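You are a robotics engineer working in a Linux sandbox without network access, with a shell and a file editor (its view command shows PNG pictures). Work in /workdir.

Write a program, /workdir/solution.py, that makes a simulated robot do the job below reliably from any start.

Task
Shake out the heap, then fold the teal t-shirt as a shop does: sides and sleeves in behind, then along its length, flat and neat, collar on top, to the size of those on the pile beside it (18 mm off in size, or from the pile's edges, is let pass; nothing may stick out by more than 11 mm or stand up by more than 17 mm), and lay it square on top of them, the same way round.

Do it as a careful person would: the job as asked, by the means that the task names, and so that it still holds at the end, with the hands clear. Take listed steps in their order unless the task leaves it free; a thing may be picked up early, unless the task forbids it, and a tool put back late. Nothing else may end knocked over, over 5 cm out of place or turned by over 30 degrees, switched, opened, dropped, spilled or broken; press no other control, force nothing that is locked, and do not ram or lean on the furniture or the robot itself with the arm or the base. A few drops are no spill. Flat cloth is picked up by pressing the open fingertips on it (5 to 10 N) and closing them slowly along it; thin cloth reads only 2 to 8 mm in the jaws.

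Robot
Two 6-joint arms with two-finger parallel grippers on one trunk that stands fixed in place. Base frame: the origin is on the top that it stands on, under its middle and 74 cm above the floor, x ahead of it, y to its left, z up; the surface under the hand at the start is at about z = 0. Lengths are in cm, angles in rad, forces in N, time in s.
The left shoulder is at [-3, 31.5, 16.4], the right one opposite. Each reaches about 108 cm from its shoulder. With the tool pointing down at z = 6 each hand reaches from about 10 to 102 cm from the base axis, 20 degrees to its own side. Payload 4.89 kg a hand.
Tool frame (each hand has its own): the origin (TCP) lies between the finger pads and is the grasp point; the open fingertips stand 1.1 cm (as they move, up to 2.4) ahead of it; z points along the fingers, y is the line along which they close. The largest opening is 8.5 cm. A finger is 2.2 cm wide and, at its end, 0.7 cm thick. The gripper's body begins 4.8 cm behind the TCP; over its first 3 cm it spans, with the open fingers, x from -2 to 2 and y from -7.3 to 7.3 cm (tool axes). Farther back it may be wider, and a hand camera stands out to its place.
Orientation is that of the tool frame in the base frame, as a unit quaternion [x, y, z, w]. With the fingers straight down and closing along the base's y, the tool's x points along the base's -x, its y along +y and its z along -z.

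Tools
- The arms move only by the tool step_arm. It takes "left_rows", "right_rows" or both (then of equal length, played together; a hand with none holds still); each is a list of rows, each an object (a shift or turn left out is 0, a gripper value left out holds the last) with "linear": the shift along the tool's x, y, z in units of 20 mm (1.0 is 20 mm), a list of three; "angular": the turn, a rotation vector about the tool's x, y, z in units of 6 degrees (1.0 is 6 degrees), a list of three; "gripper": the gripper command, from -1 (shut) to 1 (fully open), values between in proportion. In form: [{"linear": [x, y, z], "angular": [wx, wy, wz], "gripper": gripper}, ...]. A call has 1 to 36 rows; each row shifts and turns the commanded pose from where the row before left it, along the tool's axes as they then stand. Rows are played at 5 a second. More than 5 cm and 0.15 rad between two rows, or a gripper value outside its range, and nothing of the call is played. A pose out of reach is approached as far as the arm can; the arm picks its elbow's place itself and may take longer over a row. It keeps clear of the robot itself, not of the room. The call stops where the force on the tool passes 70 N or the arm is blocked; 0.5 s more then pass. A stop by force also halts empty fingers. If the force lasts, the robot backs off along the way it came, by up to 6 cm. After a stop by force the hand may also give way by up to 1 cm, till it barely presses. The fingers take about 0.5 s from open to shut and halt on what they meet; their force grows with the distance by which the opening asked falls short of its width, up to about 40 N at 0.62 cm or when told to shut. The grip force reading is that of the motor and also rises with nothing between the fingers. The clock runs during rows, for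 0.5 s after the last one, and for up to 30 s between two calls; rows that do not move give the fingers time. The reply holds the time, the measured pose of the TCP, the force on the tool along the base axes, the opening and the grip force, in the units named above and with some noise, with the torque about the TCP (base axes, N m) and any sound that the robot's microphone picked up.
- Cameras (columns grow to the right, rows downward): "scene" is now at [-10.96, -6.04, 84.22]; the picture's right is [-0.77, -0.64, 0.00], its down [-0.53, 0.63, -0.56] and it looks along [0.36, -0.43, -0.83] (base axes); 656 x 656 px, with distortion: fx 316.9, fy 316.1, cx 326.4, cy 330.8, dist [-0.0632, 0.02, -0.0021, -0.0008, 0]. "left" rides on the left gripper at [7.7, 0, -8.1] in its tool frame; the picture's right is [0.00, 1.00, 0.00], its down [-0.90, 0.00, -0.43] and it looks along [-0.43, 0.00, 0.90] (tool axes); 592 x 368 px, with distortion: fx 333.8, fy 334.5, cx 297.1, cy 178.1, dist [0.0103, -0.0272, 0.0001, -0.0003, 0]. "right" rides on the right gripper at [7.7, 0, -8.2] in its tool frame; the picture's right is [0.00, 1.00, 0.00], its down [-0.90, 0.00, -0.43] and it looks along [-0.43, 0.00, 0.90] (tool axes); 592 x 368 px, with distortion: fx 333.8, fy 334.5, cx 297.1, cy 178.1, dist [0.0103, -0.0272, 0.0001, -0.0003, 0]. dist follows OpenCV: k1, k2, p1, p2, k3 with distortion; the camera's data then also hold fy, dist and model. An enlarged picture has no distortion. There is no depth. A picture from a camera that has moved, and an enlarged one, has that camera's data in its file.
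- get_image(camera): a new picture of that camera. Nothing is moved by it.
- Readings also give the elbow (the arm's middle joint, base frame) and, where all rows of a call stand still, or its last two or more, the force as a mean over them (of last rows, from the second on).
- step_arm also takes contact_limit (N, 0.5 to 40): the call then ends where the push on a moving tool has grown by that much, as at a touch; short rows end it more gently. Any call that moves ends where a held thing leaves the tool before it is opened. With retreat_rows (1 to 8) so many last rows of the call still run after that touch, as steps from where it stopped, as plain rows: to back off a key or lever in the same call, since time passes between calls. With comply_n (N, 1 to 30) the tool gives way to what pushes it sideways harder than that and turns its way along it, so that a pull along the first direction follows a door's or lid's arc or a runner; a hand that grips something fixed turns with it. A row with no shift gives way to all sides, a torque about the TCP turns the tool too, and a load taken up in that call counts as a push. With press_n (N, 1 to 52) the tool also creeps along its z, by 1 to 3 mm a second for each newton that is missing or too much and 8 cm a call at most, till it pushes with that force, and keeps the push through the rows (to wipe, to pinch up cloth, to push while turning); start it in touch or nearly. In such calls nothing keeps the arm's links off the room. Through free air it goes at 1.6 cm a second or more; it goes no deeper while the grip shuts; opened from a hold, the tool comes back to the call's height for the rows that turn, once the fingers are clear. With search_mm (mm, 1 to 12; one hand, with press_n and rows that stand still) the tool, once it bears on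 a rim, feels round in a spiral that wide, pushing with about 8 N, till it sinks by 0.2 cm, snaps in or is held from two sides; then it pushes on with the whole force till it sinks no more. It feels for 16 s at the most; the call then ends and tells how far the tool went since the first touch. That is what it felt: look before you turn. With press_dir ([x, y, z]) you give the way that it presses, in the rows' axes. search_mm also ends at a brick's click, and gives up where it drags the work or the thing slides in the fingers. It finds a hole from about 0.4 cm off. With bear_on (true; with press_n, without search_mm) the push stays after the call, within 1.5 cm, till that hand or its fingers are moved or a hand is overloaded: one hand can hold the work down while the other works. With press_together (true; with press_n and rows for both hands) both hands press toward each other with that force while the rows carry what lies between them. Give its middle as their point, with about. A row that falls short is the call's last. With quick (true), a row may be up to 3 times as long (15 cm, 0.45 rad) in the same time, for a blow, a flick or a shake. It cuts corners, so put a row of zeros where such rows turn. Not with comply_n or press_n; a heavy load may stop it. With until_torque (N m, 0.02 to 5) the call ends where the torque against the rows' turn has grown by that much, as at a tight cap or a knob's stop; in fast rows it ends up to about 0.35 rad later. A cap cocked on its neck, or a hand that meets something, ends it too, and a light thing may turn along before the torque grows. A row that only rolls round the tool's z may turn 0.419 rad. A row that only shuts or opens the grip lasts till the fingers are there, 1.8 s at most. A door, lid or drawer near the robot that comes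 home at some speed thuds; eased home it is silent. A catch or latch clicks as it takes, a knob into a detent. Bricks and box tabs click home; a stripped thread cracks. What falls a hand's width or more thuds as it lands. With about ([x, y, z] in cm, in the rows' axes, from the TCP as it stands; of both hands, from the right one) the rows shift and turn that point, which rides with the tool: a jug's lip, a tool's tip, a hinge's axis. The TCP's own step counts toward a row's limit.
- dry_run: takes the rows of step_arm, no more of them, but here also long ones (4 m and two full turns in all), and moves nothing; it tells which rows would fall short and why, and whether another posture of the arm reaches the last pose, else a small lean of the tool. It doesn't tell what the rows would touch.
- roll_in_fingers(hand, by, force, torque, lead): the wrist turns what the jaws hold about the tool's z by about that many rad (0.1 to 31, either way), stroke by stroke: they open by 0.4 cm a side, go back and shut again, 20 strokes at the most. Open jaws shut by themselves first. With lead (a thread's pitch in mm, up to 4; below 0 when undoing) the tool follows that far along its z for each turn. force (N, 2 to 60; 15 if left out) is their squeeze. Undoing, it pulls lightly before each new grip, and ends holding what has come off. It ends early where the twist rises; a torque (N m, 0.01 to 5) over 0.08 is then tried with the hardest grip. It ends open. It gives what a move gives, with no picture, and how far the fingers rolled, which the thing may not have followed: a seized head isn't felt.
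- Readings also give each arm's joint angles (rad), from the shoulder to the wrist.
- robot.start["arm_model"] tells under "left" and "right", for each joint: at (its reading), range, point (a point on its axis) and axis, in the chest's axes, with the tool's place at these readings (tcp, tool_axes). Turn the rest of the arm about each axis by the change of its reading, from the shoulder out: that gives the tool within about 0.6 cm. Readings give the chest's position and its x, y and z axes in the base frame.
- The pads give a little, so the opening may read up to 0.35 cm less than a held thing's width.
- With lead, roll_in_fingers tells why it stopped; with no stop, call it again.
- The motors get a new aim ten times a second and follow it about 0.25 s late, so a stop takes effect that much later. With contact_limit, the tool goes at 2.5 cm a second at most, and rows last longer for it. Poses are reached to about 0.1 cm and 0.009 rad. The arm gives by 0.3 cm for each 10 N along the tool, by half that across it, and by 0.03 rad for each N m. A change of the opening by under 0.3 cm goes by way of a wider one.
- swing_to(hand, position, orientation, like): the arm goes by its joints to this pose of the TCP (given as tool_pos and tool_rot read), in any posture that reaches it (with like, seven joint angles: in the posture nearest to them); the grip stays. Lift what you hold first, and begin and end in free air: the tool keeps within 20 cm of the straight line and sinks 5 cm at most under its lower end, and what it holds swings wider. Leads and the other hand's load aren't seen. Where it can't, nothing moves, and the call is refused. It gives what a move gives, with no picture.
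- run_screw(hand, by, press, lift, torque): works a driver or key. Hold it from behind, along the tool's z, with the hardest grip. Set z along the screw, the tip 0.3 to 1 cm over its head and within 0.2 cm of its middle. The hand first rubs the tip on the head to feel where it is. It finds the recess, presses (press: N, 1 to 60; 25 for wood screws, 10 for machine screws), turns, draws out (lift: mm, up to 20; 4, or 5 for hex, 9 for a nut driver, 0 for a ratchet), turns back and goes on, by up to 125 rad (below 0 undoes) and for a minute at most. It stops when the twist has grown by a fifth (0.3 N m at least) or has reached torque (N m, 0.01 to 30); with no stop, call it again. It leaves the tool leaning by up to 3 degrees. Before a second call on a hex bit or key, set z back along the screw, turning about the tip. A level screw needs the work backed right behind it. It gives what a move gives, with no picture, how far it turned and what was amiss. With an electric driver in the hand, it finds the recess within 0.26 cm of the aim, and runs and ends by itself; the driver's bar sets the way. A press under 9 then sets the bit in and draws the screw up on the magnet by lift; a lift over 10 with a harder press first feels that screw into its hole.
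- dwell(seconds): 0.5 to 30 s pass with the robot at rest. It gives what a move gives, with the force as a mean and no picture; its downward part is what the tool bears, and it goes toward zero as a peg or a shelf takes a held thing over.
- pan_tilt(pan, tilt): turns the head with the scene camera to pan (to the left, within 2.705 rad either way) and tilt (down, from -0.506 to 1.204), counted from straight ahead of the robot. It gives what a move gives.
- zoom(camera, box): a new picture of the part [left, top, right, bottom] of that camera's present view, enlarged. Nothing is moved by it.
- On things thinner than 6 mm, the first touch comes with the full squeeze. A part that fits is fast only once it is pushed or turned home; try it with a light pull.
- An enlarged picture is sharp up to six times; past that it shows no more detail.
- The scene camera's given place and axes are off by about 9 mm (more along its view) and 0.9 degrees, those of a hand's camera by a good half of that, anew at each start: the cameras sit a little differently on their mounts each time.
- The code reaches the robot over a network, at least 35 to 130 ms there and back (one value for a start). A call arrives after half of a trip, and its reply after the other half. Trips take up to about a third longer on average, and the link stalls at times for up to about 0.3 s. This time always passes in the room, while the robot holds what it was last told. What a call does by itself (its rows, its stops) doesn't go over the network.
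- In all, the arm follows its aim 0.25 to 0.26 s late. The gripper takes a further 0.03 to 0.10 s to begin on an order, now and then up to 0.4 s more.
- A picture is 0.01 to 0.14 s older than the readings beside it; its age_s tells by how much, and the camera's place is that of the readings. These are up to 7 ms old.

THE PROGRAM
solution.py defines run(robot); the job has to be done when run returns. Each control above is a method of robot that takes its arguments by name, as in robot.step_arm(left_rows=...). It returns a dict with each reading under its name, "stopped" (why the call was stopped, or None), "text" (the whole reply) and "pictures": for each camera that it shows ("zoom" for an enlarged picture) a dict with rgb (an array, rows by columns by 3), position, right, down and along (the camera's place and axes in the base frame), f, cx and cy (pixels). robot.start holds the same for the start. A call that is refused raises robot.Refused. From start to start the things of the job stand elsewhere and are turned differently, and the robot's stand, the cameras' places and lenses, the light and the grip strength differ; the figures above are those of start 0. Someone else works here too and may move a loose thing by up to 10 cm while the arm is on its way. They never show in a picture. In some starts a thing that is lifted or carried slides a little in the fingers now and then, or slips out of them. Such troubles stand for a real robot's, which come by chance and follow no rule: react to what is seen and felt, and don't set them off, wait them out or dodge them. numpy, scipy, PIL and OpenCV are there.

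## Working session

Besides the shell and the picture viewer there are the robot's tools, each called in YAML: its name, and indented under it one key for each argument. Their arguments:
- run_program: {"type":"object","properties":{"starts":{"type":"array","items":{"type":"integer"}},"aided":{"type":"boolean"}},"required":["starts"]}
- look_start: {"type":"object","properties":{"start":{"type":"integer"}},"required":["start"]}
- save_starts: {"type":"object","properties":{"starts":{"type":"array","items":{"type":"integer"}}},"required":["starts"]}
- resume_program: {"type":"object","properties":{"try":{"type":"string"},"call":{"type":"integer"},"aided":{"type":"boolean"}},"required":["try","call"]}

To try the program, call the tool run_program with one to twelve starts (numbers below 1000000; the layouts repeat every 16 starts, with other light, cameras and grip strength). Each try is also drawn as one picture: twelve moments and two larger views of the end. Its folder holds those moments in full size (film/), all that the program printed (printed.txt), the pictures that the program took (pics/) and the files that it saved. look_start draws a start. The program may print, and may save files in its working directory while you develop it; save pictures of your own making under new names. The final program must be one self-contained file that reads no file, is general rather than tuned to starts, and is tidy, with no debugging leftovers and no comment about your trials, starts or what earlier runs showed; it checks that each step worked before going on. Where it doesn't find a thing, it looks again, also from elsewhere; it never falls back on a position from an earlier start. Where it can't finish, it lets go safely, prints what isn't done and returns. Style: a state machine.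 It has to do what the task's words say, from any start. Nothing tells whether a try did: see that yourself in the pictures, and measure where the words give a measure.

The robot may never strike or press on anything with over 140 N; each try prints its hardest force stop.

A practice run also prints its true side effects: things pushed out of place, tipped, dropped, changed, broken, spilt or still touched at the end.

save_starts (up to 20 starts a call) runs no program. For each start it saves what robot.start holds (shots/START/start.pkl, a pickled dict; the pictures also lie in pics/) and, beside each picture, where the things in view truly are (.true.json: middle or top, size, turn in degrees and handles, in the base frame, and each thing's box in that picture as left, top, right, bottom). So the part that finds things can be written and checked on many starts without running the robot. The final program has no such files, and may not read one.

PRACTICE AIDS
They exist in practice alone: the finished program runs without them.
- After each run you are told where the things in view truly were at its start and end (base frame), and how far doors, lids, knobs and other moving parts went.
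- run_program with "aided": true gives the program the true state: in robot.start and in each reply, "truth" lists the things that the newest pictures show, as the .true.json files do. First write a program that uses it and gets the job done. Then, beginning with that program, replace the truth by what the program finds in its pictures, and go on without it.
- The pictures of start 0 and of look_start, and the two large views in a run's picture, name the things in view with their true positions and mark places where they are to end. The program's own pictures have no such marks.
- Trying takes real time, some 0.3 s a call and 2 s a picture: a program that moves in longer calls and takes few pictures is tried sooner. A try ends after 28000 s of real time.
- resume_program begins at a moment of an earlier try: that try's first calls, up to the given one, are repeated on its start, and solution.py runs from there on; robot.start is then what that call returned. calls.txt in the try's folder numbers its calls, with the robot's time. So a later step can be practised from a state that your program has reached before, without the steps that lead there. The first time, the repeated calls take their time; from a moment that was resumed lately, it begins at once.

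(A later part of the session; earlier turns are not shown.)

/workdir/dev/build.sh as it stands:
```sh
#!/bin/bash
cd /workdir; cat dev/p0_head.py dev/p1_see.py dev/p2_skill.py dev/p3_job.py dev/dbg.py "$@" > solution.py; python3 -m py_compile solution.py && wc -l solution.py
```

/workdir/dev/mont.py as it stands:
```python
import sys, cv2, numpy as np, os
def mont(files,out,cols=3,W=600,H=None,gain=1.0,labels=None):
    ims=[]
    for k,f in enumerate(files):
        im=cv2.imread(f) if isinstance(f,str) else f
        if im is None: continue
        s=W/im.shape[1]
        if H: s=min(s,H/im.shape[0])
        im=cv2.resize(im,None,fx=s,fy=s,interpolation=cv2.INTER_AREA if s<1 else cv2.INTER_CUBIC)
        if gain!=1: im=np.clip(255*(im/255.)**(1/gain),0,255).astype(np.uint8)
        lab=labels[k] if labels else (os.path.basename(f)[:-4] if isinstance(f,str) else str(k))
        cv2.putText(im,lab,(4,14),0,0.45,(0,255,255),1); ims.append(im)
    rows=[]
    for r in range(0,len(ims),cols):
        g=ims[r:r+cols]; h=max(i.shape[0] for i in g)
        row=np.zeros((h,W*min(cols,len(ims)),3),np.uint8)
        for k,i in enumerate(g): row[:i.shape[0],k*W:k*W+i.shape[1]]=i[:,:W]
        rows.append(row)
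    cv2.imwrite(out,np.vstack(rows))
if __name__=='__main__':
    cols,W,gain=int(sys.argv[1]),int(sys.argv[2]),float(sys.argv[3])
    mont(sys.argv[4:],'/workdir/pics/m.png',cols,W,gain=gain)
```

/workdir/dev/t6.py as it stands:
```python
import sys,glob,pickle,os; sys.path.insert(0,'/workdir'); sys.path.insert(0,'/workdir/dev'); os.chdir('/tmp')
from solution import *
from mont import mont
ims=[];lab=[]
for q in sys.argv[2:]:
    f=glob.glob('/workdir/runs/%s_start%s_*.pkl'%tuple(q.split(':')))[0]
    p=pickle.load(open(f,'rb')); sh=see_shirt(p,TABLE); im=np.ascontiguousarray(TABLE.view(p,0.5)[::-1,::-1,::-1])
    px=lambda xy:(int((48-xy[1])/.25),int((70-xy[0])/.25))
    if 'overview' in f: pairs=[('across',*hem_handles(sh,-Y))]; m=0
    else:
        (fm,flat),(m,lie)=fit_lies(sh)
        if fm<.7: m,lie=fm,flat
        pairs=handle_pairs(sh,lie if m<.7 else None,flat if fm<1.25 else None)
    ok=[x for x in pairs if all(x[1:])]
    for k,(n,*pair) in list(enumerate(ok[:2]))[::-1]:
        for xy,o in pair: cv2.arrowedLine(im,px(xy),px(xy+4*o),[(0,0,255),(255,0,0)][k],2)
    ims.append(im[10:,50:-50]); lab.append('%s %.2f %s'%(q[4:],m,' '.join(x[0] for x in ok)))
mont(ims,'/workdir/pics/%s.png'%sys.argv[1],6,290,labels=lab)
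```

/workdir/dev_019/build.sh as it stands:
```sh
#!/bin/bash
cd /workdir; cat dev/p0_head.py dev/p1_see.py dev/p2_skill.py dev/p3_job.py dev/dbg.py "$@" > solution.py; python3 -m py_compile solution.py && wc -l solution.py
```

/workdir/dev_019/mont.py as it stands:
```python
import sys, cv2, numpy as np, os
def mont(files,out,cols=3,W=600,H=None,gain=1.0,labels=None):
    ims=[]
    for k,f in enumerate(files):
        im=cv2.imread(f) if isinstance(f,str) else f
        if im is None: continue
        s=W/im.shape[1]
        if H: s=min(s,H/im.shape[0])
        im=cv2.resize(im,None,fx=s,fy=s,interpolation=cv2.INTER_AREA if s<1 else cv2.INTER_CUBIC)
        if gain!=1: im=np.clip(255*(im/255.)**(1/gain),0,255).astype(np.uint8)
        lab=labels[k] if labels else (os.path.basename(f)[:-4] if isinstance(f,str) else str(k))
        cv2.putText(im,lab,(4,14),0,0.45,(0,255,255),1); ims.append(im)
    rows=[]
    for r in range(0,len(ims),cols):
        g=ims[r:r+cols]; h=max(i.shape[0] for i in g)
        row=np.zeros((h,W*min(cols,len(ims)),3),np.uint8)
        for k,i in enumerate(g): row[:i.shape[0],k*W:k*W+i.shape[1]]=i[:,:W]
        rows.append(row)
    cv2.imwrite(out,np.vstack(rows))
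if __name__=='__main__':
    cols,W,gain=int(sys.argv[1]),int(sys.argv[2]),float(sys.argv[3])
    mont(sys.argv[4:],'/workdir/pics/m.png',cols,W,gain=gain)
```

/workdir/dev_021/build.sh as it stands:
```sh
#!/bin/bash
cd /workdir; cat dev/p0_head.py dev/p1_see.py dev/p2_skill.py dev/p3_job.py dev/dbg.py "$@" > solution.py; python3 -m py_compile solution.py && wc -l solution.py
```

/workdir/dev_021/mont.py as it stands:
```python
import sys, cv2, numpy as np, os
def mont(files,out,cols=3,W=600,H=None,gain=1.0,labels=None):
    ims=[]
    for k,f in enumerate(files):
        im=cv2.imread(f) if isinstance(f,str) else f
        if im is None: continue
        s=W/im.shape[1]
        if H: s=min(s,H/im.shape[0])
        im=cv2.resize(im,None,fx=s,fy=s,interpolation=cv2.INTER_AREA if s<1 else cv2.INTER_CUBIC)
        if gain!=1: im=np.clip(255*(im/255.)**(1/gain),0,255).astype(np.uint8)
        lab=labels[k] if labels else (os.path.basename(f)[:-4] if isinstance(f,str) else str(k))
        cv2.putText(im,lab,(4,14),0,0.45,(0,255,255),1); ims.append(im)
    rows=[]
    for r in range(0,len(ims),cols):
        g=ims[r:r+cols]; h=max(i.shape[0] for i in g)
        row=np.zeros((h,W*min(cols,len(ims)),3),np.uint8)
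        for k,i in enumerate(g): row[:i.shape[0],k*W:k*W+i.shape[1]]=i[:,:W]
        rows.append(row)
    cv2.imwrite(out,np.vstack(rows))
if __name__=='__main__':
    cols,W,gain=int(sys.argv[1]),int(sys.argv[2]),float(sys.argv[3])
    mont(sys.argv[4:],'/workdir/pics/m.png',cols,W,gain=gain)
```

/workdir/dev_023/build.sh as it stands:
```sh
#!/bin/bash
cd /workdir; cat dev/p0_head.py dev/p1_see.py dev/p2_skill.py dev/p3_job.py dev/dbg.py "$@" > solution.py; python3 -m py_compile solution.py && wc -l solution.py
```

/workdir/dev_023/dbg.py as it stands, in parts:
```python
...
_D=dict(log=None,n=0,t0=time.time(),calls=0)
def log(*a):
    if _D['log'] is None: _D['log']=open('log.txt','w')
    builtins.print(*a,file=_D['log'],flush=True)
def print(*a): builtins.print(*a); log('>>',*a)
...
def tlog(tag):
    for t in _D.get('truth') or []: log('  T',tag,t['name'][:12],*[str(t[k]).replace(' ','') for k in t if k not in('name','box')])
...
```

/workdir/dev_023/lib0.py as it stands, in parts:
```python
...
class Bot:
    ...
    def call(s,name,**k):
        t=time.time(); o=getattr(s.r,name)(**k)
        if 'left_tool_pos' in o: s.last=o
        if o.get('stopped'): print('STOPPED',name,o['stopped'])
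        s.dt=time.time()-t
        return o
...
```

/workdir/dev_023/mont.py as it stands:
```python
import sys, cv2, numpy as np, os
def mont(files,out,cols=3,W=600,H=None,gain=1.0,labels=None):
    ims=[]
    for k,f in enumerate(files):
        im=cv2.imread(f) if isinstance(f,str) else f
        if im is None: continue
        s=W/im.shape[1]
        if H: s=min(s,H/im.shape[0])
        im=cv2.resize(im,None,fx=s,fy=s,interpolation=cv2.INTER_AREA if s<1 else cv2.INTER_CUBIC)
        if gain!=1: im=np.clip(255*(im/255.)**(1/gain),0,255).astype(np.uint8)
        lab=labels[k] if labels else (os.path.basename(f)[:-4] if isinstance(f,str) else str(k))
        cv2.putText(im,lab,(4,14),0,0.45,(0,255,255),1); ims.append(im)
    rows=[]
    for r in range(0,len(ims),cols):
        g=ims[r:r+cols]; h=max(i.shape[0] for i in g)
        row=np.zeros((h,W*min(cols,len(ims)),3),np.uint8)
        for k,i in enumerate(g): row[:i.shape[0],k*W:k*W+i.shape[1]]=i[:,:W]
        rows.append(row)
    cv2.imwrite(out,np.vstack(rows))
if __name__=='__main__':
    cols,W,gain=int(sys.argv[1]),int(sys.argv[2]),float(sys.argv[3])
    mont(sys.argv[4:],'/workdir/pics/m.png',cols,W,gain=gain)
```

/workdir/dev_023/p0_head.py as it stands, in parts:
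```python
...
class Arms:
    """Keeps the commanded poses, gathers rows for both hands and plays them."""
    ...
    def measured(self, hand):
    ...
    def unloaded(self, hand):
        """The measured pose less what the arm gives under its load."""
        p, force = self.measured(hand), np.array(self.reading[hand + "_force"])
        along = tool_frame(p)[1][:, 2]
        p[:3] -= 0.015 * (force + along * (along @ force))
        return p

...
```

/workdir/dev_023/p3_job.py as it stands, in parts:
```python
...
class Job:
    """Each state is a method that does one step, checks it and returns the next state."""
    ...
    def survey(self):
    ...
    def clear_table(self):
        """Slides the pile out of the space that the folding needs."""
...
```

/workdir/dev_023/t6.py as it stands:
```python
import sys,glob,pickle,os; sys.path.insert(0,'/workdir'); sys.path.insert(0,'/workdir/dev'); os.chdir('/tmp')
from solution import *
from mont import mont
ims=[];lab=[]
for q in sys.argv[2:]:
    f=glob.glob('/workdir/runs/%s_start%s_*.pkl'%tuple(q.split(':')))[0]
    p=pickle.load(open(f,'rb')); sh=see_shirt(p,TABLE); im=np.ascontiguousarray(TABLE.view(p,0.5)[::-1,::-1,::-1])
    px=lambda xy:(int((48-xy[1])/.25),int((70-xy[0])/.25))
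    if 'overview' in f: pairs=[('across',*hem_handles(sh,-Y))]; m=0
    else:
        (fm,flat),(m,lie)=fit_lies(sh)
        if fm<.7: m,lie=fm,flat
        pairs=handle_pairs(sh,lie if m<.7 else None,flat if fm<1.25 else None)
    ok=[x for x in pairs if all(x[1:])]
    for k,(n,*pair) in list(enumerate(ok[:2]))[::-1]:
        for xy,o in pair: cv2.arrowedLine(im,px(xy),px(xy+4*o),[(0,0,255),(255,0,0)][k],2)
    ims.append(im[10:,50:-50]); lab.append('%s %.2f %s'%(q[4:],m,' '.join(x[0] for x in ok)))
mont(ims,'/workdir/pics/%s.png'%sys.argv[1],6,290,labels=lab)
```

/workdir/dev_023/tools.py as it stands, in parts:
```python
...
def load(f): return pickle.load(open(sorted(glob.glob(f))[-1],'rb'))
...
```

View /workdir/pics/fl.png

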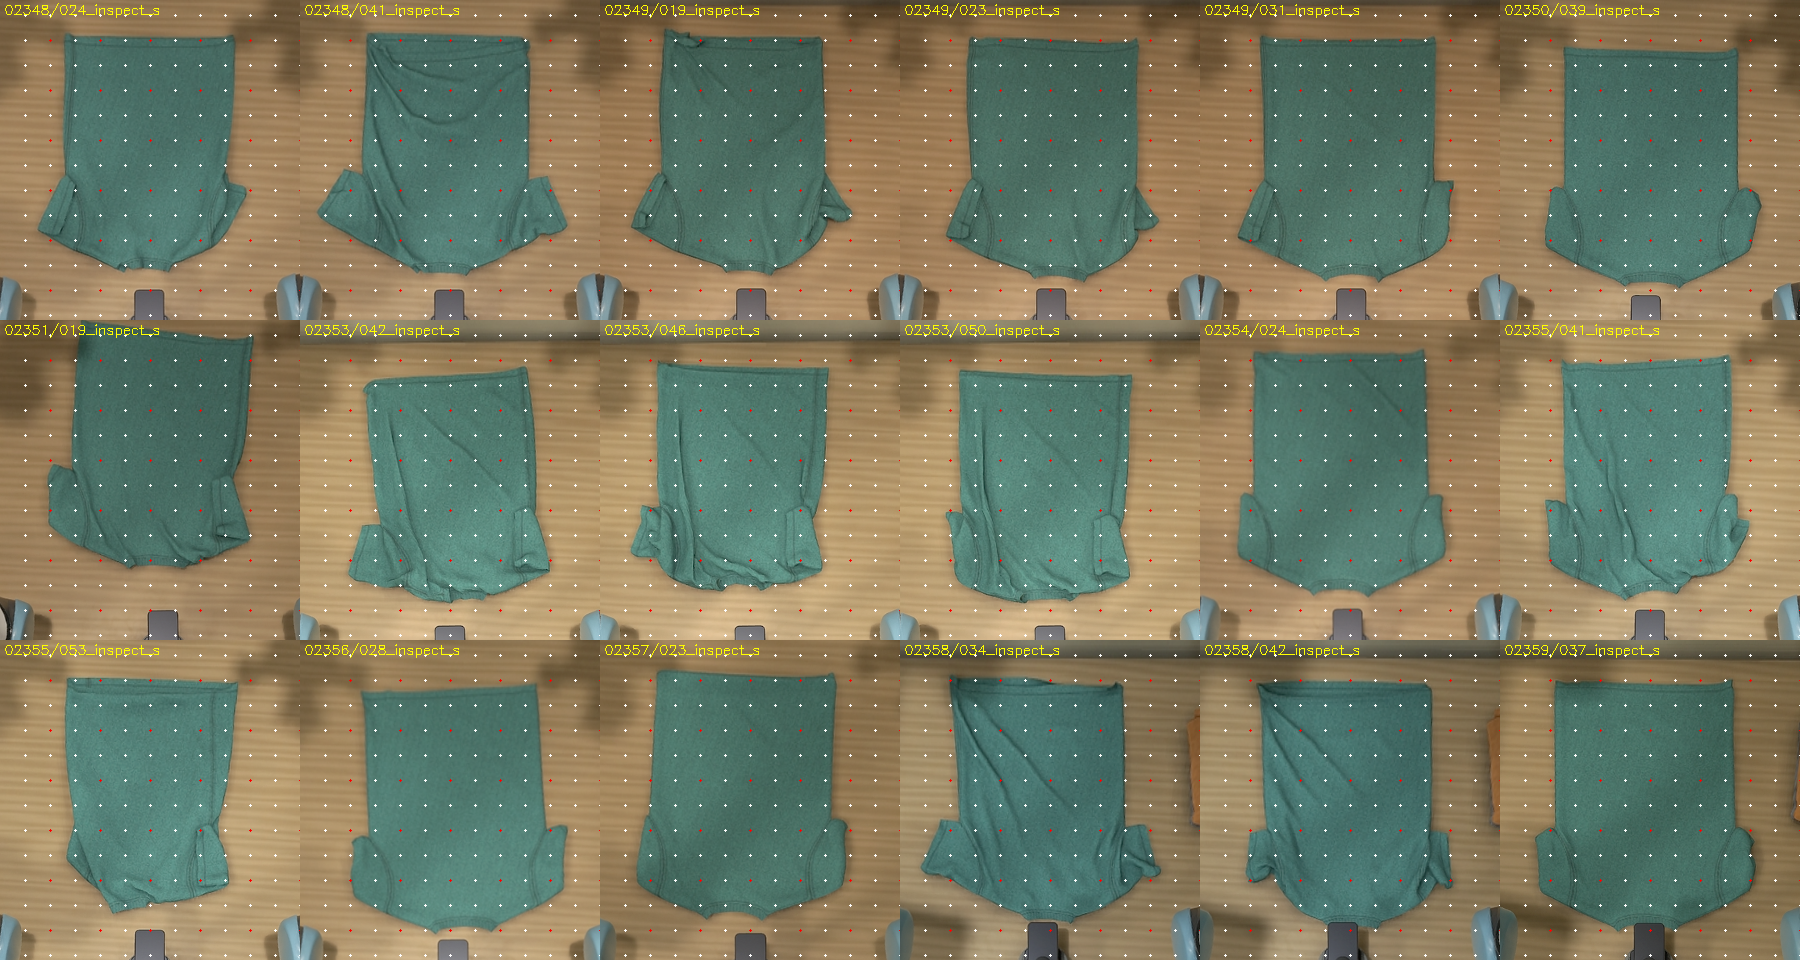

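```bash
cd /workdir; L(){ grep -v '   pic \|  T ' runs/023_start$1/log.txt | grep -B$3 -A$4 -m1 "$2" | cut -c1-230; echo; }; L 57 'was blocked' 7 2; L 58 ': clear_table' 0 9; L 58 'did not get' 9 7; L 48 'right hand holds' 8 0; L 48 'left hand holds' 5 0;  L 49 'left hand holds' 5 0;  L 53 'right hand holds' 5 0
```

```text
  - aim right [-1.2  0.8] 0.38
#104 pinch<fold_length t 148.6 r1279 | 60.2 7.2 0.3 F 0.5 0.0 1.9 o3.56 g0 | 59.8 -7.3 0.4 F 0.5 -0.5 3.7 o3.46 g0
#105 pinch<fold_length t 150.2 r1303 | 58.8 7.4 0.4 F 2.6 -0.2 5.4 o0.32 g31 | 58.4 -7.1 0.4 F 2.1 0.0 5.6 o0.36 g32
#106 release<release t 153.9 r1355 | 15.1 11.3 2.2 F 1.8 0.2 0.5 o0.32 g32 | 12.5 -2.6 2.3 F 0.0 -0.2 0.0 o0.36 g32
#107 release<release t 155.8 r1378 | 11.5 11.7 2.2 F 0.3 -0.4 0.0 o3.05 g0 | 9.1 -2.4 2.3 F 0.0 -0.3 -0.2 o2.99 g0
    ! right hand out of reach, approached as far as the arm can: row 6 (row 6: the arm would meet the robot's body; short by 0.3 cm and 0.0 rad)
    ! stops so far: 1
    ! stopped in row 7 (right hand): the arm was blocked (arm near the robot's body); the commanded pose is now the measured one
>>   setback: stopped in row 7 (right hand): the arm was blocked (arm near the robot's body); the commanded pose is now the measured one
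>> 156 s: recover

>> 8 s: clear_table
#12 drag<slide_pile t 9.2 r15 | 2.3 -17.6 5.4 F 0.7 0.3 0.2 o8.02 g0
#13 drag<slide_pile t 10.8 r16 | 2.4 -17.6 3.9 F -0.1 -0.3 1.1 o8.02 g0
    ! stopped in row 3 (right hand): the force on the tool changed by as much as was asked; the commanded pose now lies on the row's line, as far along as the tool got
#14 drag<slide_pile t 14.5 r21 | 8.4 -18.7 3.1 F 2.3 -0.7 5.1 o8.12 g2
    ! stops so far: 1, the hardest at 73 N
    ! stopped in row 14 (right hand): the force on the tool passed its limit at 73 N (the readings are from after the stop); the commanded pose is now the measured one
#15 drag<slide_pile t 15.5 r23 | 8.4 -19.0 10.2 F -0.4 0.5 0.6 o8.51 g0
    ! stops so far: 1, the hardest at 73 N
#16 picture_from_above<close_look t 17.0 r24 | 42.6 -34.4 30.2 F 0.5 -0.8 0.6 o8.51 g0

#147 reachable<can_pinch t 222.5 r1939 | 45.7 20.0 42.0 F -0.3 0.0 -0.5 o8.51 g0 | 46.1 -20.1 42.0 F -0.4 -0.3 -1.1 o8.47 g0
    ! every row is in reach
#148 locate<pinch t 226.8 r1940 | 21.3 -19.9 13.6 F -0.1 0.1 1.0 o8.51 g0 | 53.2 -16.1 13.5 F -0.5 -0.1 -0.7 o8.47 g0
    ! stops so far: 1, the hardest at 73 N
  - aim left [-1.4 -1.4] 0.09
  - aim right [-2.2 -1.8] 0.08
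#151 pinch<take_pair t 228.9 r1945 | 19.5 -21.1 3.6 F 1.0 -0.8 -0.7 o3.61 g0 | 53.4 -17.1 4.6 F 0.2 0.0 0.0 o3.62 g0
    ! right hand out of reach, approached as far as the arm can: row 3 (row 3: the arm would meet the other arm; short by 1.1 cm and 0.0 rad)
    ! stops so far: 1, the hardest at 73 N
>>   setback: a hand did not get where it was sent
>> 229 s: recover
#152 let_go<recover t 230.5 r1946 | 19.5 -21.1 3.7 F -0.2 0.4 -0.4 o4.0 g0 | 53.3 -17.3 7.6 F -0.8 -0.1 0.0 o4.02 g0
    ! left hand out of reach, approached as far as the arm can: row 4 (row 4: the arm would meet the other arm; short by 2.9 cm and 0.0 rad)
    ! stops so far: 1, the hardest at 73 N
>>   setback: a hand did not get where it was sent
>> 230 s: recover
#153 let_go<recover t 231.9 r1947 | 19.5 -21.2 4.0 F -0.5 -0.5 -0.8 o4.0 g0 | 53.4 -17.2 10.7 F -0.1 0.3 -0.6 o4.02 g0

#170 locate<fold_length t 264.3 r2237 | 15.7 8.4 13.9 F 0.3 -0.4 0.4 o8.5 g0 | 15.1 -7.0 14.0 F -1.0 0.2 -1.0 o8.55 g0
  - aim left [0.2 0.2] 0.07
  - aim right [-0.2  0.4] 0.09
#173 locate<pinch t 266.7 r2241 | 61.4 7.6 13.3 F -0.6 -0.9 0.0 o8.5 g0 | 61.2 -8.0 13.8 F 0.6 0.1 0.8 o8.55 g0
  - aim left [2. 0.] 0.10
  - aim right [1.4 0.2] 0.11
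#176 pinch<fold_length t 269.2 r2252 | 62.4 7.5 0.6 F -0.2 0.3 0.4 o3.52 g0 | 61.7 -8.8 0.5 F -0.4 0.5 0.3 o3.59 g0
#177 pinch<fold_length t 270.8 r2263 | 60.9 7.4 0.2 F 1.0 0.2 6.1 o0.14 g36 | 60.2 -8.7 0.2 F 2.0 0.3 5.7 o0.0 g30
>>   setback: the right hand holds nothing

#140 locate<pinch t 221.5 r2049 | 61.2 14.3 14.0 F 0.2 -1.0 -0.4 o8.52 g0 | 60.0 -14.0 14.0 F -0.3 -0.5 0.6 o8.51 g0
  - aim left [1.8 0.4] 0.10
  - aim right [1. 0.] 0.15
#143 pinch<take_pair t 223.3 r2057 | 62.2 14.3 0.2 F 0.1 0.2 0.0 o3.64 g0 | 60.6 -13.5 0.3 F -0.5 -0.2 -1.5 o3.62 g0
#144 pinch<take_pair t 224.9 r2071 | 60.6 14.3 0.2 F 1.4 0.7 6.6 o0.02 g29 | 59.1 -13.5 0.2 F 2.5 0.1 7.2 o0.24 g36
>>   setback: the left hand holds nothing

#190 locate<pinch t 291.2 r2373 | 58.5 12.9 13.8 F 0.2 0.3 0.3 o8.52 g0 | 58.4 -10.9 13.8 F 0.1 -0.5 -0.5 o8.53 g0
  - aim left [0.4 0.4] 0.17
  - aim right [ 0.2 -0.6] 0.08
#193 pinch<take_pair t 293.1 r2379 | 61.0 13.0 0.4 F 0.4 -0.1 1.5 o3.6 g0 | 59.5 -11.6 0.4 F -0.4 0.4 0.8 o3.61 g0
#194 pinch<take_pair t 294.7 r2388 | 59.6 12.3 0.4 F 1.6 0.7 6.8 o0.0 g32 | 57.9 -11.4 0.2 F 2.1 1.0 7.0 o0.3 g40
>>   setback: the left hand holds nothing

  - aim left [ 3.2 -0.4] 0.07
  - aim right [ 3.4 -0.6] 0.19
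#97 pinch<take_pair t 140.1 r1497 | 35.0 2.1 0.2 F -0.6 -0.9 -0.7 o3.58 g0 | 49.0 -29.5 0.5 F 1.7 -0.4 4.1 o3.65 g1
#98 pinch<take_pair t 141.7 r1519 | 35.6 0.5 0.2 F 0.0 2.0 6.6 o0.24 g25 | 50.6 -29.4 0.6 F -1.4 -0.3 7.0 o0.0 g1
#99 pinch<take_pair t 142.9 r1537 | 35.5 0.6 0.3 F 0.3 0.4 1.5 o0.24 g26 | 50.6 -29.4 0.7 F -0.1 -0.1 2.3 o0.0 g21
>>   setback: the right hand holds nothing
```

```bash
cd /workdir; python3 - <<'E'
import pickle,glob,re
for f in sorted(glob.glob('runs/023_start58/00[4-9]*above*.pkl'))[:3]+sorted(glob.glob('runs/023_start59/00[4-9]*above*.pkl'))[:1]:
    p=pickle.load(open(f,'rb')); print(f[13:],[(t['centre'],t.get('yaw')) for t in p['truth'] if 'fold' in t['name']])
import numpy as np
for s in range(48,60):
    o={'L':[],'R':[]}
    for l in open('runs/023_start%d/log.txt'%s):
        m=re.match(r'#\d+ pinch<(take_pair|fold_side|fold_length)',l)
        if m:
            v=re.findall(r' o([\d.]+) g',l)
            if float(v[0])<1.5: o['L'].append(m[1][5]+v[0][1:]); o['R'].append(m[1][5]+v[1][1:])
    print(s,'L',*o['L']); print('   R',*o['R'])
E
ls runs/023_start48 | grep aim | sed -n '29,60p' | grep jpg | tr '\n' ' '; python3 dev/mont.py 3 590 1.2 runs/023_start48/04[23]_aim*.jpg runs/023_start48/05[56]_aim*.jpg runs/023_start49/0{59,60}_aim*.jpg
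```

```text
t58/005_above_r.pkl [([-1.7, -21.5, 3.1], -87.0), ([-0.6, -22.1, 1.0], -89.0)]
t58/006_above_r.pkl [([-1.7, -21.5, 3.1], -87.0), ([-0.6, -22.1, 1.0], -89.0)]
t58/007_above_r.pkl []
t59/005_above_r.pkl [([1.4, -20.6, 3.1], -78.0), ([2.8, -20.5, 1.0], -80.0)]
48 L p.27 p.17 p.22 p.2 p.26 p.02 s.19 s.28 l.14
   R p.25 p.28 p.41 p.24 p.25 p.24 s.21 s.18 l.0
49 L p.23 p.3 p.32 p.22 s.3 s.19 l.26 p.27 p.0 p.24 p.15
   R p.21 p.22 p.25 p.24 s.22 s.3 l.39 p.2 p.3 p.35 p.38
50 L p.28 p.24 p.25 s.23 s.22 l.22
   R p.24 p.28 p.25 s.19 s.2 l.2
51 L p.32 s.33 s.26 l.33
   R p.26 s.3 s.38 l.25
52 L p.29 p.3 s.21 s.2 l.18
   R p.27 p.27 s.18 s.15 l.14
53 L p.24 p.24 p.32 p.34 p.2 p.27 p.32 p.36 p.3 p.22
   R p.0 p.0 p.37 p.19 p.29 p.15 p.16 p.21 p.26 p.42
54 L p.29 p.29 s.33 s.24 l.31
   R p.24 p.26 s.31 s.32 l.33
55 L p.23 p.28 p.2 p.25 p.23 p.33 p.24
   R p.24 p.33 p.29 p.35 p.22 p.35 p.27
56 L p.19 p.24 p.27 s.33 s.24 l.23
   R p.28 p.16 p.26 s.24 s.36 l.3
57 L p.21 p.34 s.35 s.32 s.27 l.32 p.22 s.41 s.31 l.27
   R p.23 p.24 s.25 s.4 s.4 l.36 p.21 s.27 s.23 l.15
58 L p.24 p.29 p.34 p.2
   R p.45 p.26 p.2 p.24
59 L p.24 p.37 p.33 p.32 s.2 s.28 l.23
   R p.14 p.27 p.19 p.25 s.24 s.21 l.25
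039_aim_r.jpg 042_aim_l.jpg 043_aim_r.jpg 045_aim_r.jpg 046_aim_l.jpg 049_aim_l.jpg 050_aim_r.jpg 053_aim_l.jpg 054_aim_r.jpg 055_aim_l.jpg 056_aim_r.jpg 058_aim_r.jpg 060_aim_l.jpg 063_aim_r.jpg 065_aim_l.jpg 
```

View /workdir/pics/m.png

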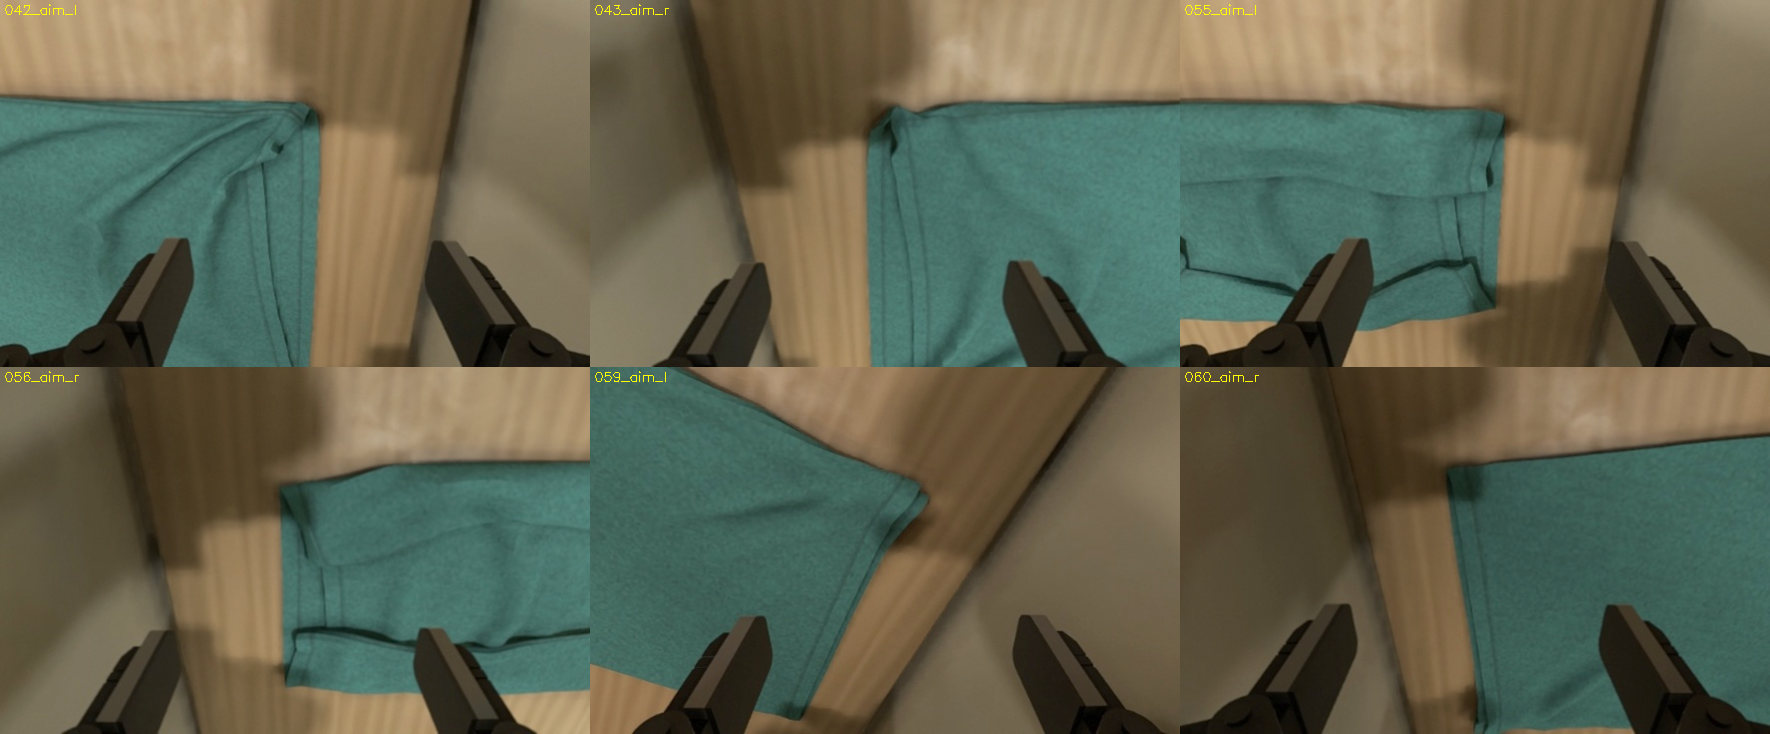

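```bash
cd /workdir; cat > dev/e14.py <<'E'

_go=Arms.go
def go(s,**k):
    if k.get('press_n')==30 and _D.get('split'):
        rows=s.rows; at=dict(s.at)
        for a,b in ((0,9),(9,12),(12,15),(15,18),(18,36)):
            if rows[a:b]:
                r=s.call('step_arm',right_rows=[x['right'] for x in rows[a:b]],press_n=30); log('   pose',s.measured('right'),'J',r['right_joint angles'],'T',r['right_wrist_torque'],r['right_elbow'])
                if r['stopped']: break
        s.rows=[]; s.at['right']=s.unloaded('right'); return
    return _go(s,**k)
Arms.go=go
def run(robot):
    j=Job(robot); _D['split']=int(robot.start['pictures']['scene']['rgb'].sum())%2
    j.survey(); j.clear_table(); tlog('end')
E
dev/build.sh dev/e14.py
```

```text
1468 solution.py
```

run_program:
  starts: [58,74,90,106,122,138,75,91]
  aided: true

```text
start 58: the program ran to its end; ended at 24 s after 25 calls; force stops 1, the hardest at 72 N; side effects: tee pile was pushed out of place; picture: runs/024_start58/film.png
truly, at the start (base frame, cm): teal t-shirt middle [26.3, 2.7, 3.5]
truly, at the end (base frame, cm): teal t-shirt middle [26.3, 2.7, 3.5]; folded orange t-shirt middle [8.7, -21.9, 3.1], turned -86.0 degrees; folded grey t-shirt middle [10.1, -22.4, 1.0], turned -90.0 degrees
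  table ends at x 62.5 and y -51.8
  pile: 21.3 x 24.2 at (-1.7, -22.5) heading 4, bulge 0.4
  pile: 21.2 x 24.3 at (8.7, -22.6) heading 5, bulge 0.2

start 74: the program ran to its end; ended at 20 s after 22 calls; force stops 1, the hardest at 77 N; side effects: tee pile was pushed out of place; picture: runs/024_start74/film.png
truly, at the start (base frame, cm): teal t-shirt middle [26.3, 2.7, 3.5]
truly, at the end (base frame, cm): teal t-shirt middle [26.3, 2.7, 3.5]; folded orange t-shirt middle [4.3, -20.9, 3.1], turned -86.0 degrees; folded grey t-shirt middle [5.6, -21.4, 1.0], turned -90.0 degrees
  table ends at x 62.5 and y -50.8
  pile: 22.1 x 24.9 at (-1.7, -22.9) heading 4, bulge 0.4
  pile: 22.0 x 24.8 at (4.2, -22.2) heading 5, bulge 0.4

start 90: the program ran to its end; ended at 24 s after 21 calls; force stops 0; side effects: tee pile was pushed out of place; picture: runs/024_start90/film.png
truly, at the start (base frame, cm): teal t-shirt middle [26.3, 2.7, 3.5]
truly, at the end (base frame, cm): teal t-shirt middle [26.3, 2.7, 3.5]; folded orange t-shirt middle [38.7, -38.2, 3.1], turned -92.0 degrees; folded grey t-shirt middle [39.6, -39.2, 1.0], turned -94.0 degrees
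  table ends at x 62.4 and y -51.5
  pile: 21.4 x 24.3 at (-1.5, -22.1) heading 4, bulge 0.4
  pile: 21.2 x 24.2 at (38.7, -38.6) heading -1, bulge 0.3

start 106: the program ran to its end; ended at 25 s after 21 calls; force stops 0; side effects: tee pile was pushed out of place; picture: runs/024_start106/film.png
truly, at the start (base frame, cm): teal t-shirt middle [26.3, 2.7, 3.5]
truly, at the end (base frame, cm): teal t-shirt middle [26.3, 2.7, 3.5]; folded orange t-shirt middle [38.4, -38.5, 3.1], turned -92.0 degrees; folded grey t-shirt middle [38.7, -39.5, 1.0], turned -94.0 degrees
  table ends at x 62.8 and y -52.0
  pile: 21.3 x 24.2 at (-1.1, -22.1) heading 4, bulge 0.4
  pile: 21.2 x 24.2 at (38.4, -39.2) heading -2, bulge 0.4

start 122: the program ran to its end; ended at 19 s after 19 calls; force stops 1, the hardest at 76 N; side effects: none; picture: runs/024_start122/film.png
truly, at the start (base frame, cm): teal t-shirt middle [26.3, 2.7, 3.5]
truly, at the end (base frame, cm): teal t-shirt middle [26.3, 2.7, 3.5]; folded orange t-shirt middle [2.8, -21.5, 3.1], turned -88.0 degrees; folded grey t-shirt middle [3.8, -22.1, 1.0], turned -90.0 degrees
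  table ends at x 61.9 and y -49.8
  pile: 21.5 x 24.5 at (-3.0, -22.6) heading 4, bulge 0.4
  pile: 21.5 x 24.5 at (1.5, -22.6) heading 3, bulge 0.4

start 138: the program ran to its end; ended at 21 s after 20 calls; force stops 1, the hardest at 71 N; side effects: tee pile was pushed out of place; picture: runs/024_start138/film.png
truly, at the start (base frame, cm): teal t-shirt middle [26.3, 2.7, 3.5]
truly, at the end (base frame, cm): teal t-shirt middle [26.3, 2.7, 3.5]; folded orange t-shirt middle [10.3, -21.9, 3.1], turned -89.0 degrees; folded grey t-shirt middle [9.7, -22.6, 1.0], turned -99.0 degrees
  table ends at x 63.0 and y -50.2
  pile: 21.6 x 24.7 at (-2.2, -21.8) heading 4, bulge 0.3
  pile: 21.5 x 24.8 at (9.9, -22.2) heading 3, bulge 0.3

start 75: the program ran to its end; ended at 20 s after 15 calls; force stops 0; side effects: tee pile was pushed out of place; picture: runs/024_start75/film.png
truly, at the start (base frame, cm): teal t-shirt middle [26.0, -0.3, 3.5]
truly, at the end (base frame, cm): teal t-shirt middle [26.6, -0.4, 3.4]; folded orange t-shirt middle [40.3, -38.6, 3.1], turned -90.0 degrees; folded grey t-shirt middle [41.0, -39.5, 1.0], turned -93.0 degrees
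  table ends at x 63.0 and y -51.5
  pile: 22.2 x 25.3 at (0.9, -20.2) heading 13, bulge 0.3
  pile: 22.2 x 25.2 at (39.9, -38.2) heading 0, bulge 0.4

start 91: the program ran to its end; ended at 20 s after 15 calls; force stops 0; side effects: tee pile was pushed out of place; picture: runs/024_start91/film.png
truly, at the start (base frame, cm): teal t-shirt middle [26.0, -0.3, 3.5]
truly, at the end (base frame, cm): teal t-shirt middle [26.2, -0.3, 3.5]; folded orange t-shirt middle [39.3, -38.6, 3.1], turned -92.0 degrees; folded grey t-shirt middle [40.2, -39.6, 1.0], turned -94.0 degrees
  table ends at x 62.4 and y -51.8
  pile: 21.8 x 24.8 at (1.2, -20.8) heading 14, bulge 0.3
  pile: 21.7 x 24.8 at (39.2, -38.8) heading -0, bulge 0.3
```

```bash
cd /workdir; for s in 58 106 138 122; do echo == $s; sed -n '/drag</,$p' runs/024_start$s/log.txt | grep 'drag\|pose \|go<\|stopped' | sed 's/the commanded.*//' | cut -c1-230 | head -12; done
```

```text
== 58
#12 drag<slide_pile t 9.1 r14 | 2.2 -17.7 5.5 F 0.6 0.2 0.1 o8.02 g0
#13 drag<slide_pile t 10.8 r15 | 2.2 -17.8 3.9 F -0.3 -0.4 1.9 o8.02 g0
    ! stopped in row 3 (right hand): the force on the tool changed by as much as was asked; 
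#14 drag<slide_pile t 13.2 r17 | 1.9 -18.1 3.2 F 10.0 7.7 27.2 o8.41 g15
   pose [  1.86 -18.15   3.18  45.12  27.9   27.92] J [0.983, -0.002, 0.0, 2.403, 1.721, 1.447, 0.152] T [0.11, -0.22, 0.05] [5.54, -41.56, 58.91]
#15 drag<slide_pile t 14.8 r19 | 5.9 -18.7 2.8 F -21.8 -2.3 55.1 o8.54 g23
   pose [  5.95 -18.74   2.77  45.    24.77  21.58] J [0.852, -0.093, 0.0, 2.466, 1.806, 1.497, 0.044] T [0.83, 0.88, 0.1] [2.77, -44.39, 58.68]
#16 drag<slide_pile t 16.0 r21 | 12.4 -18.8 2.6 F -25.4 3.0 60.8 o8.54 g23
   pose [ 12.37 -18.84   2.61  44.41  21.47  17.51] J [0.7, -0.099, 0.0, 2.463, 1.878, 1.564, -0.077] T [0.88, 0.72, 0.26] [2.3, -43.95, 58.69]
#17 drag<slide_pile t 16.8 r21 | 12.6 -18.7 3.0 F 5.1 0.6 36.9 o7.8 g13
    ! stopped in row 2 (right hand): the force on the tool passed its limit at 72 N (the readings are from after the stop); 
   pose [ 12.57 -18.67   3.02  44.68  21.33  17.52] J [0.702, -0.105, 0.0, 2.452, 1.864, 1.564, -0.08] T [1.54, 1.15, -0.38] [2.12, -44.45, 58.61]
== 106
#12 drag<slide_pile t 10.8 r13 | 3.3 -17.9 5.6 F 0.6 -0.7 -0.8 o8.03 g0
#13 drag<slide_pile t 12.4 r14 | 3.2 -17.9 4.0 F 0.2 0.2 0.0 o8.03 g0
    ! stopped in row 3 (right hand): the force on the tool changed by as much as was asked; 
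#14 drag<slide_pile t 15.0 r17 | 2.8 -18.3 3.1 F 9.7 7.8 27.1 o8.32 g16
   pose [  2.84 -18.27   3.13  45.04  26.93  27.09] J [0.958, -0.017, 0.0, 2.41, 1.733, 1.464, 0.136] T [0.12, -0.23, 0.05] [4.77, -42.6, 58.98]
#15 drag<slide_pile t 16.7 r19 | 8.3 -18.4 2.7 F -24.1 1.0 56.6 o8.56 g28
   pose [  8.27 -18.43   2.69  44.75  22.59  18.82] J [0.801, -0.112, 0.0, 2.475, 1.852, 1.518, 0.005] T [0.99, 0.94, 0.26] [2.14, -44.92, 58.75]
#16 drag<slide_pile t 18.4 r21 | 15.2 -18.6 2.6 F -25.7 -0.1 61.0 o8.56 g24
   pose [ 15.23 -18.62   2.55  44.13  20.45  16.02] J [0.644, -0.082, 0.0, 2.445, 1.911, 1.58, -0.124] T [1.12, 0.89, 0.26] [2.72, -43.34, 58.85]
#17 drag<slide_pile t 19.6 r22 | 22.3 -18.8 2.5 F -23.6 0.6 54.6 o8.56 g24
   pose [ 22.31 -18.8    2.46  43.67  17.91  13.26] J [0.517, -0.023, 0.0, 2.391, 1.981, 1.618, -0.239] T [1.15, 0.89, 0.25] [5.04, -41.96, 58.87]
#18 drag<slide_pile t 22.7 r25 | 43.9 -35.5 2.5 F -4.1 12.9 24.0 o8.31 g15
== 138
#10 drag<slide_pile t 9.4 r11 | 2.0 -17.3 5.9 F 0.1 0.1 -0.4 o7.99 g0
#11 drag<slide_pile t 11.1 r12 | 2.0 -17.3 4.0 F 0.5 -0.2 -0.1 o7.99 g0
    ! stopped in row 3 (right hand): the force on the tool changed by as much as was asked; 
#12 drag<slide_pile t 14.0 r15 | 1.4 -17.8 3.2 F 9.6 8.8 30.3 o8.52 g18
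   pose [  1.44 -17.82   3.21  44.99  29.87  29.88] J [0.991, 0.044, 0.0, 2.374, 1.689, 1.433, 0.154] T [0.12, -0.18, 0.11] [6.47, -40.1, 58.8]
#13 drag<slide_pile t 15.2 r16 | 6.9 -18.3 2.8 F -27.8 0.2 63.0 o8.56 g14
   pose [  6.92 -18.34   2.76  44.67  25.52  21.67] J [0.831, -0.065, 0.0, 2.445, 1.799, 1.499, 0.03] T [0.8, 0.86, 0.17] [3.74, -43.56, 58.7]
#14 drag<slide_pile t 16.7 r18 | 14.4 -18.5 2.9 F 1.6 -0.6 11.6 o8.2 g5
    ! stopped in row 3 (right hand): the force on the tool passed its limit at 71 N (the readings are from after the stop); 
   pose [ 14.39 -18.53   2.95  44.17  22.37  18.21] J [0.668, -0.059, 0.0, 2.416, 1.854, 1.578, -0.101] T [0.05, -0.08, -0.03] [3.59, -43.11, 58.66]
#15 drag<slide_pile t 18.2 r20 | 14.3 -18.6 9.7 F 0.7 -0.4 0.8 o8.51 g0
== 122
#10 drag<slide_pile t 9.2 r10 | 1.4 -17.9 5.6 F 0.3 -0.1 0.2 o8.01 g0
#11 drag<slide_pile t 10.7 r12 | 1.2 -18.1 4.1 F -0.7 0.2 0.8 o8.01 g0
    ! stopped in row 3 (right hand): the force on the tool changed by as much as was asked; 
#12 drag<slide_pile t 13.1 r14 | 0.6 -18.7 3.3 F 9.9 7.7 27.8 o8.53 g16
   pose [  0.58 -18.69   3.27  45.21  31.3   31.48] J [0.995, 0.047, 0.0, 2.382, 1.665, 1.426, 0.147] T [0.11, -0.18, 0.06] [6.7, -39.98, 58.82]
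#13 drag<slide_pile t 14.5 r16 | 5.7 -19.0 3.2 F 0.1 -0.6 12.4 o8.25 g4
    ! stopped in row 3 (right hand): the force on the tool passed its limit at 76 N (the readings are from after the stop); 
   pose [  5.74 -18.99   3.22  44.93  28.87  25.2 ] J [0.845, -0.028, 0.0, 2.419, 1.724, 1.492, 0.033] T [0.0, -0.03, -0.03] [4.8, -42.2, 58.97]
#14 drag<slide_pile t 15.4 r17 | 5.5 -18.9 9.9 F 0.2 0.3 -0.4 o8.51 g0
```

View /workdir/runs/024_start138/film.png

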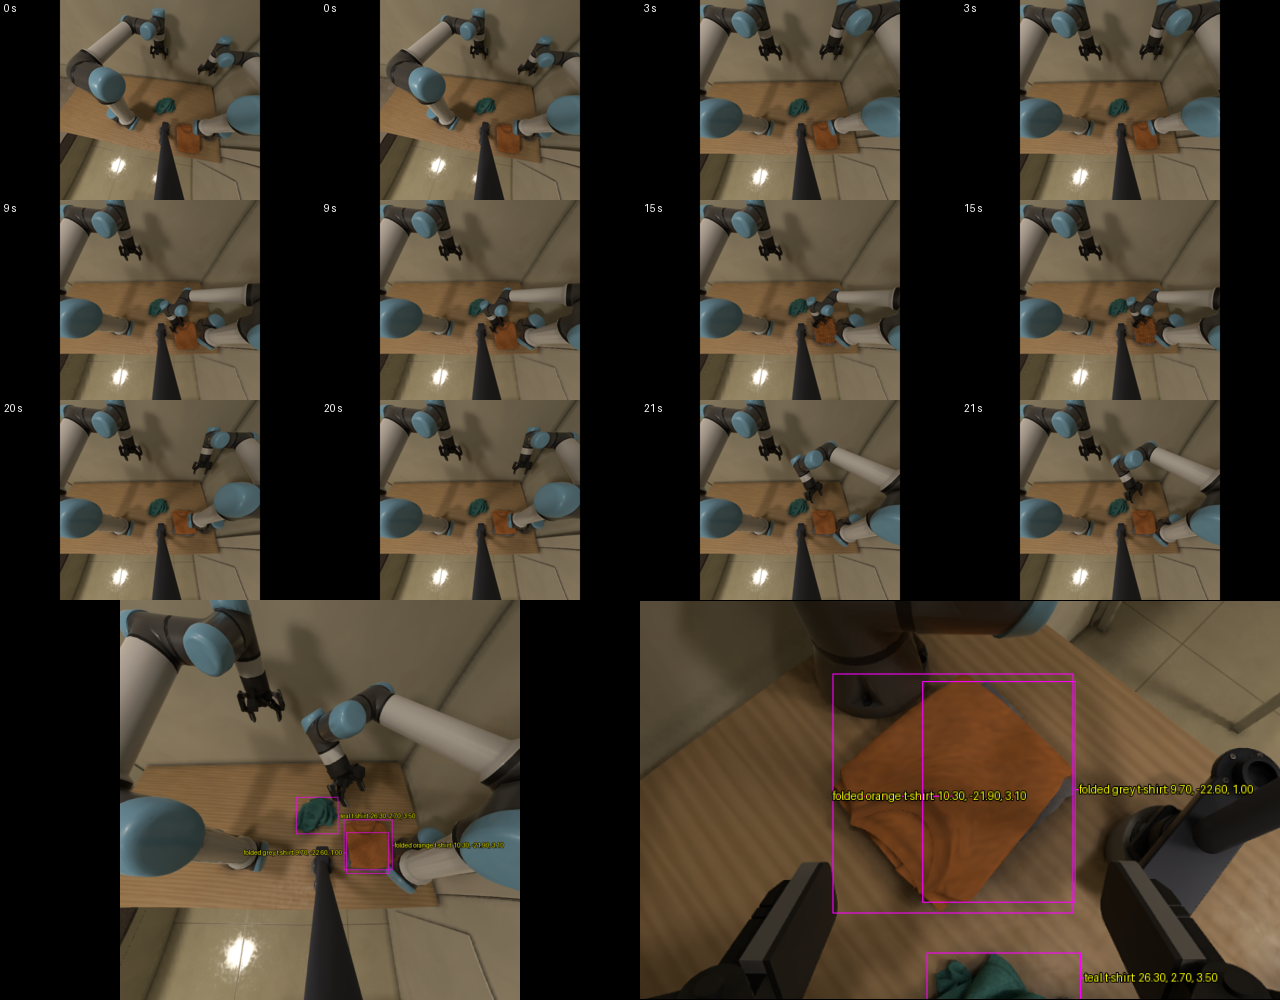

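```bash
cd /workdir; dev/build.sh; python3 dev/t6.py hp 023:55/015 023:55/022 023:55/027 023:53/016 023:53/021 023:53/026 023:58/021 023:58/026 023:50/016 023:50/025 023:48/015 023:59/019 023:59/023 023:49/058 023:56/015 023:48/057 023:49/054 023:59/015
```

```text
1453 solution.py
```

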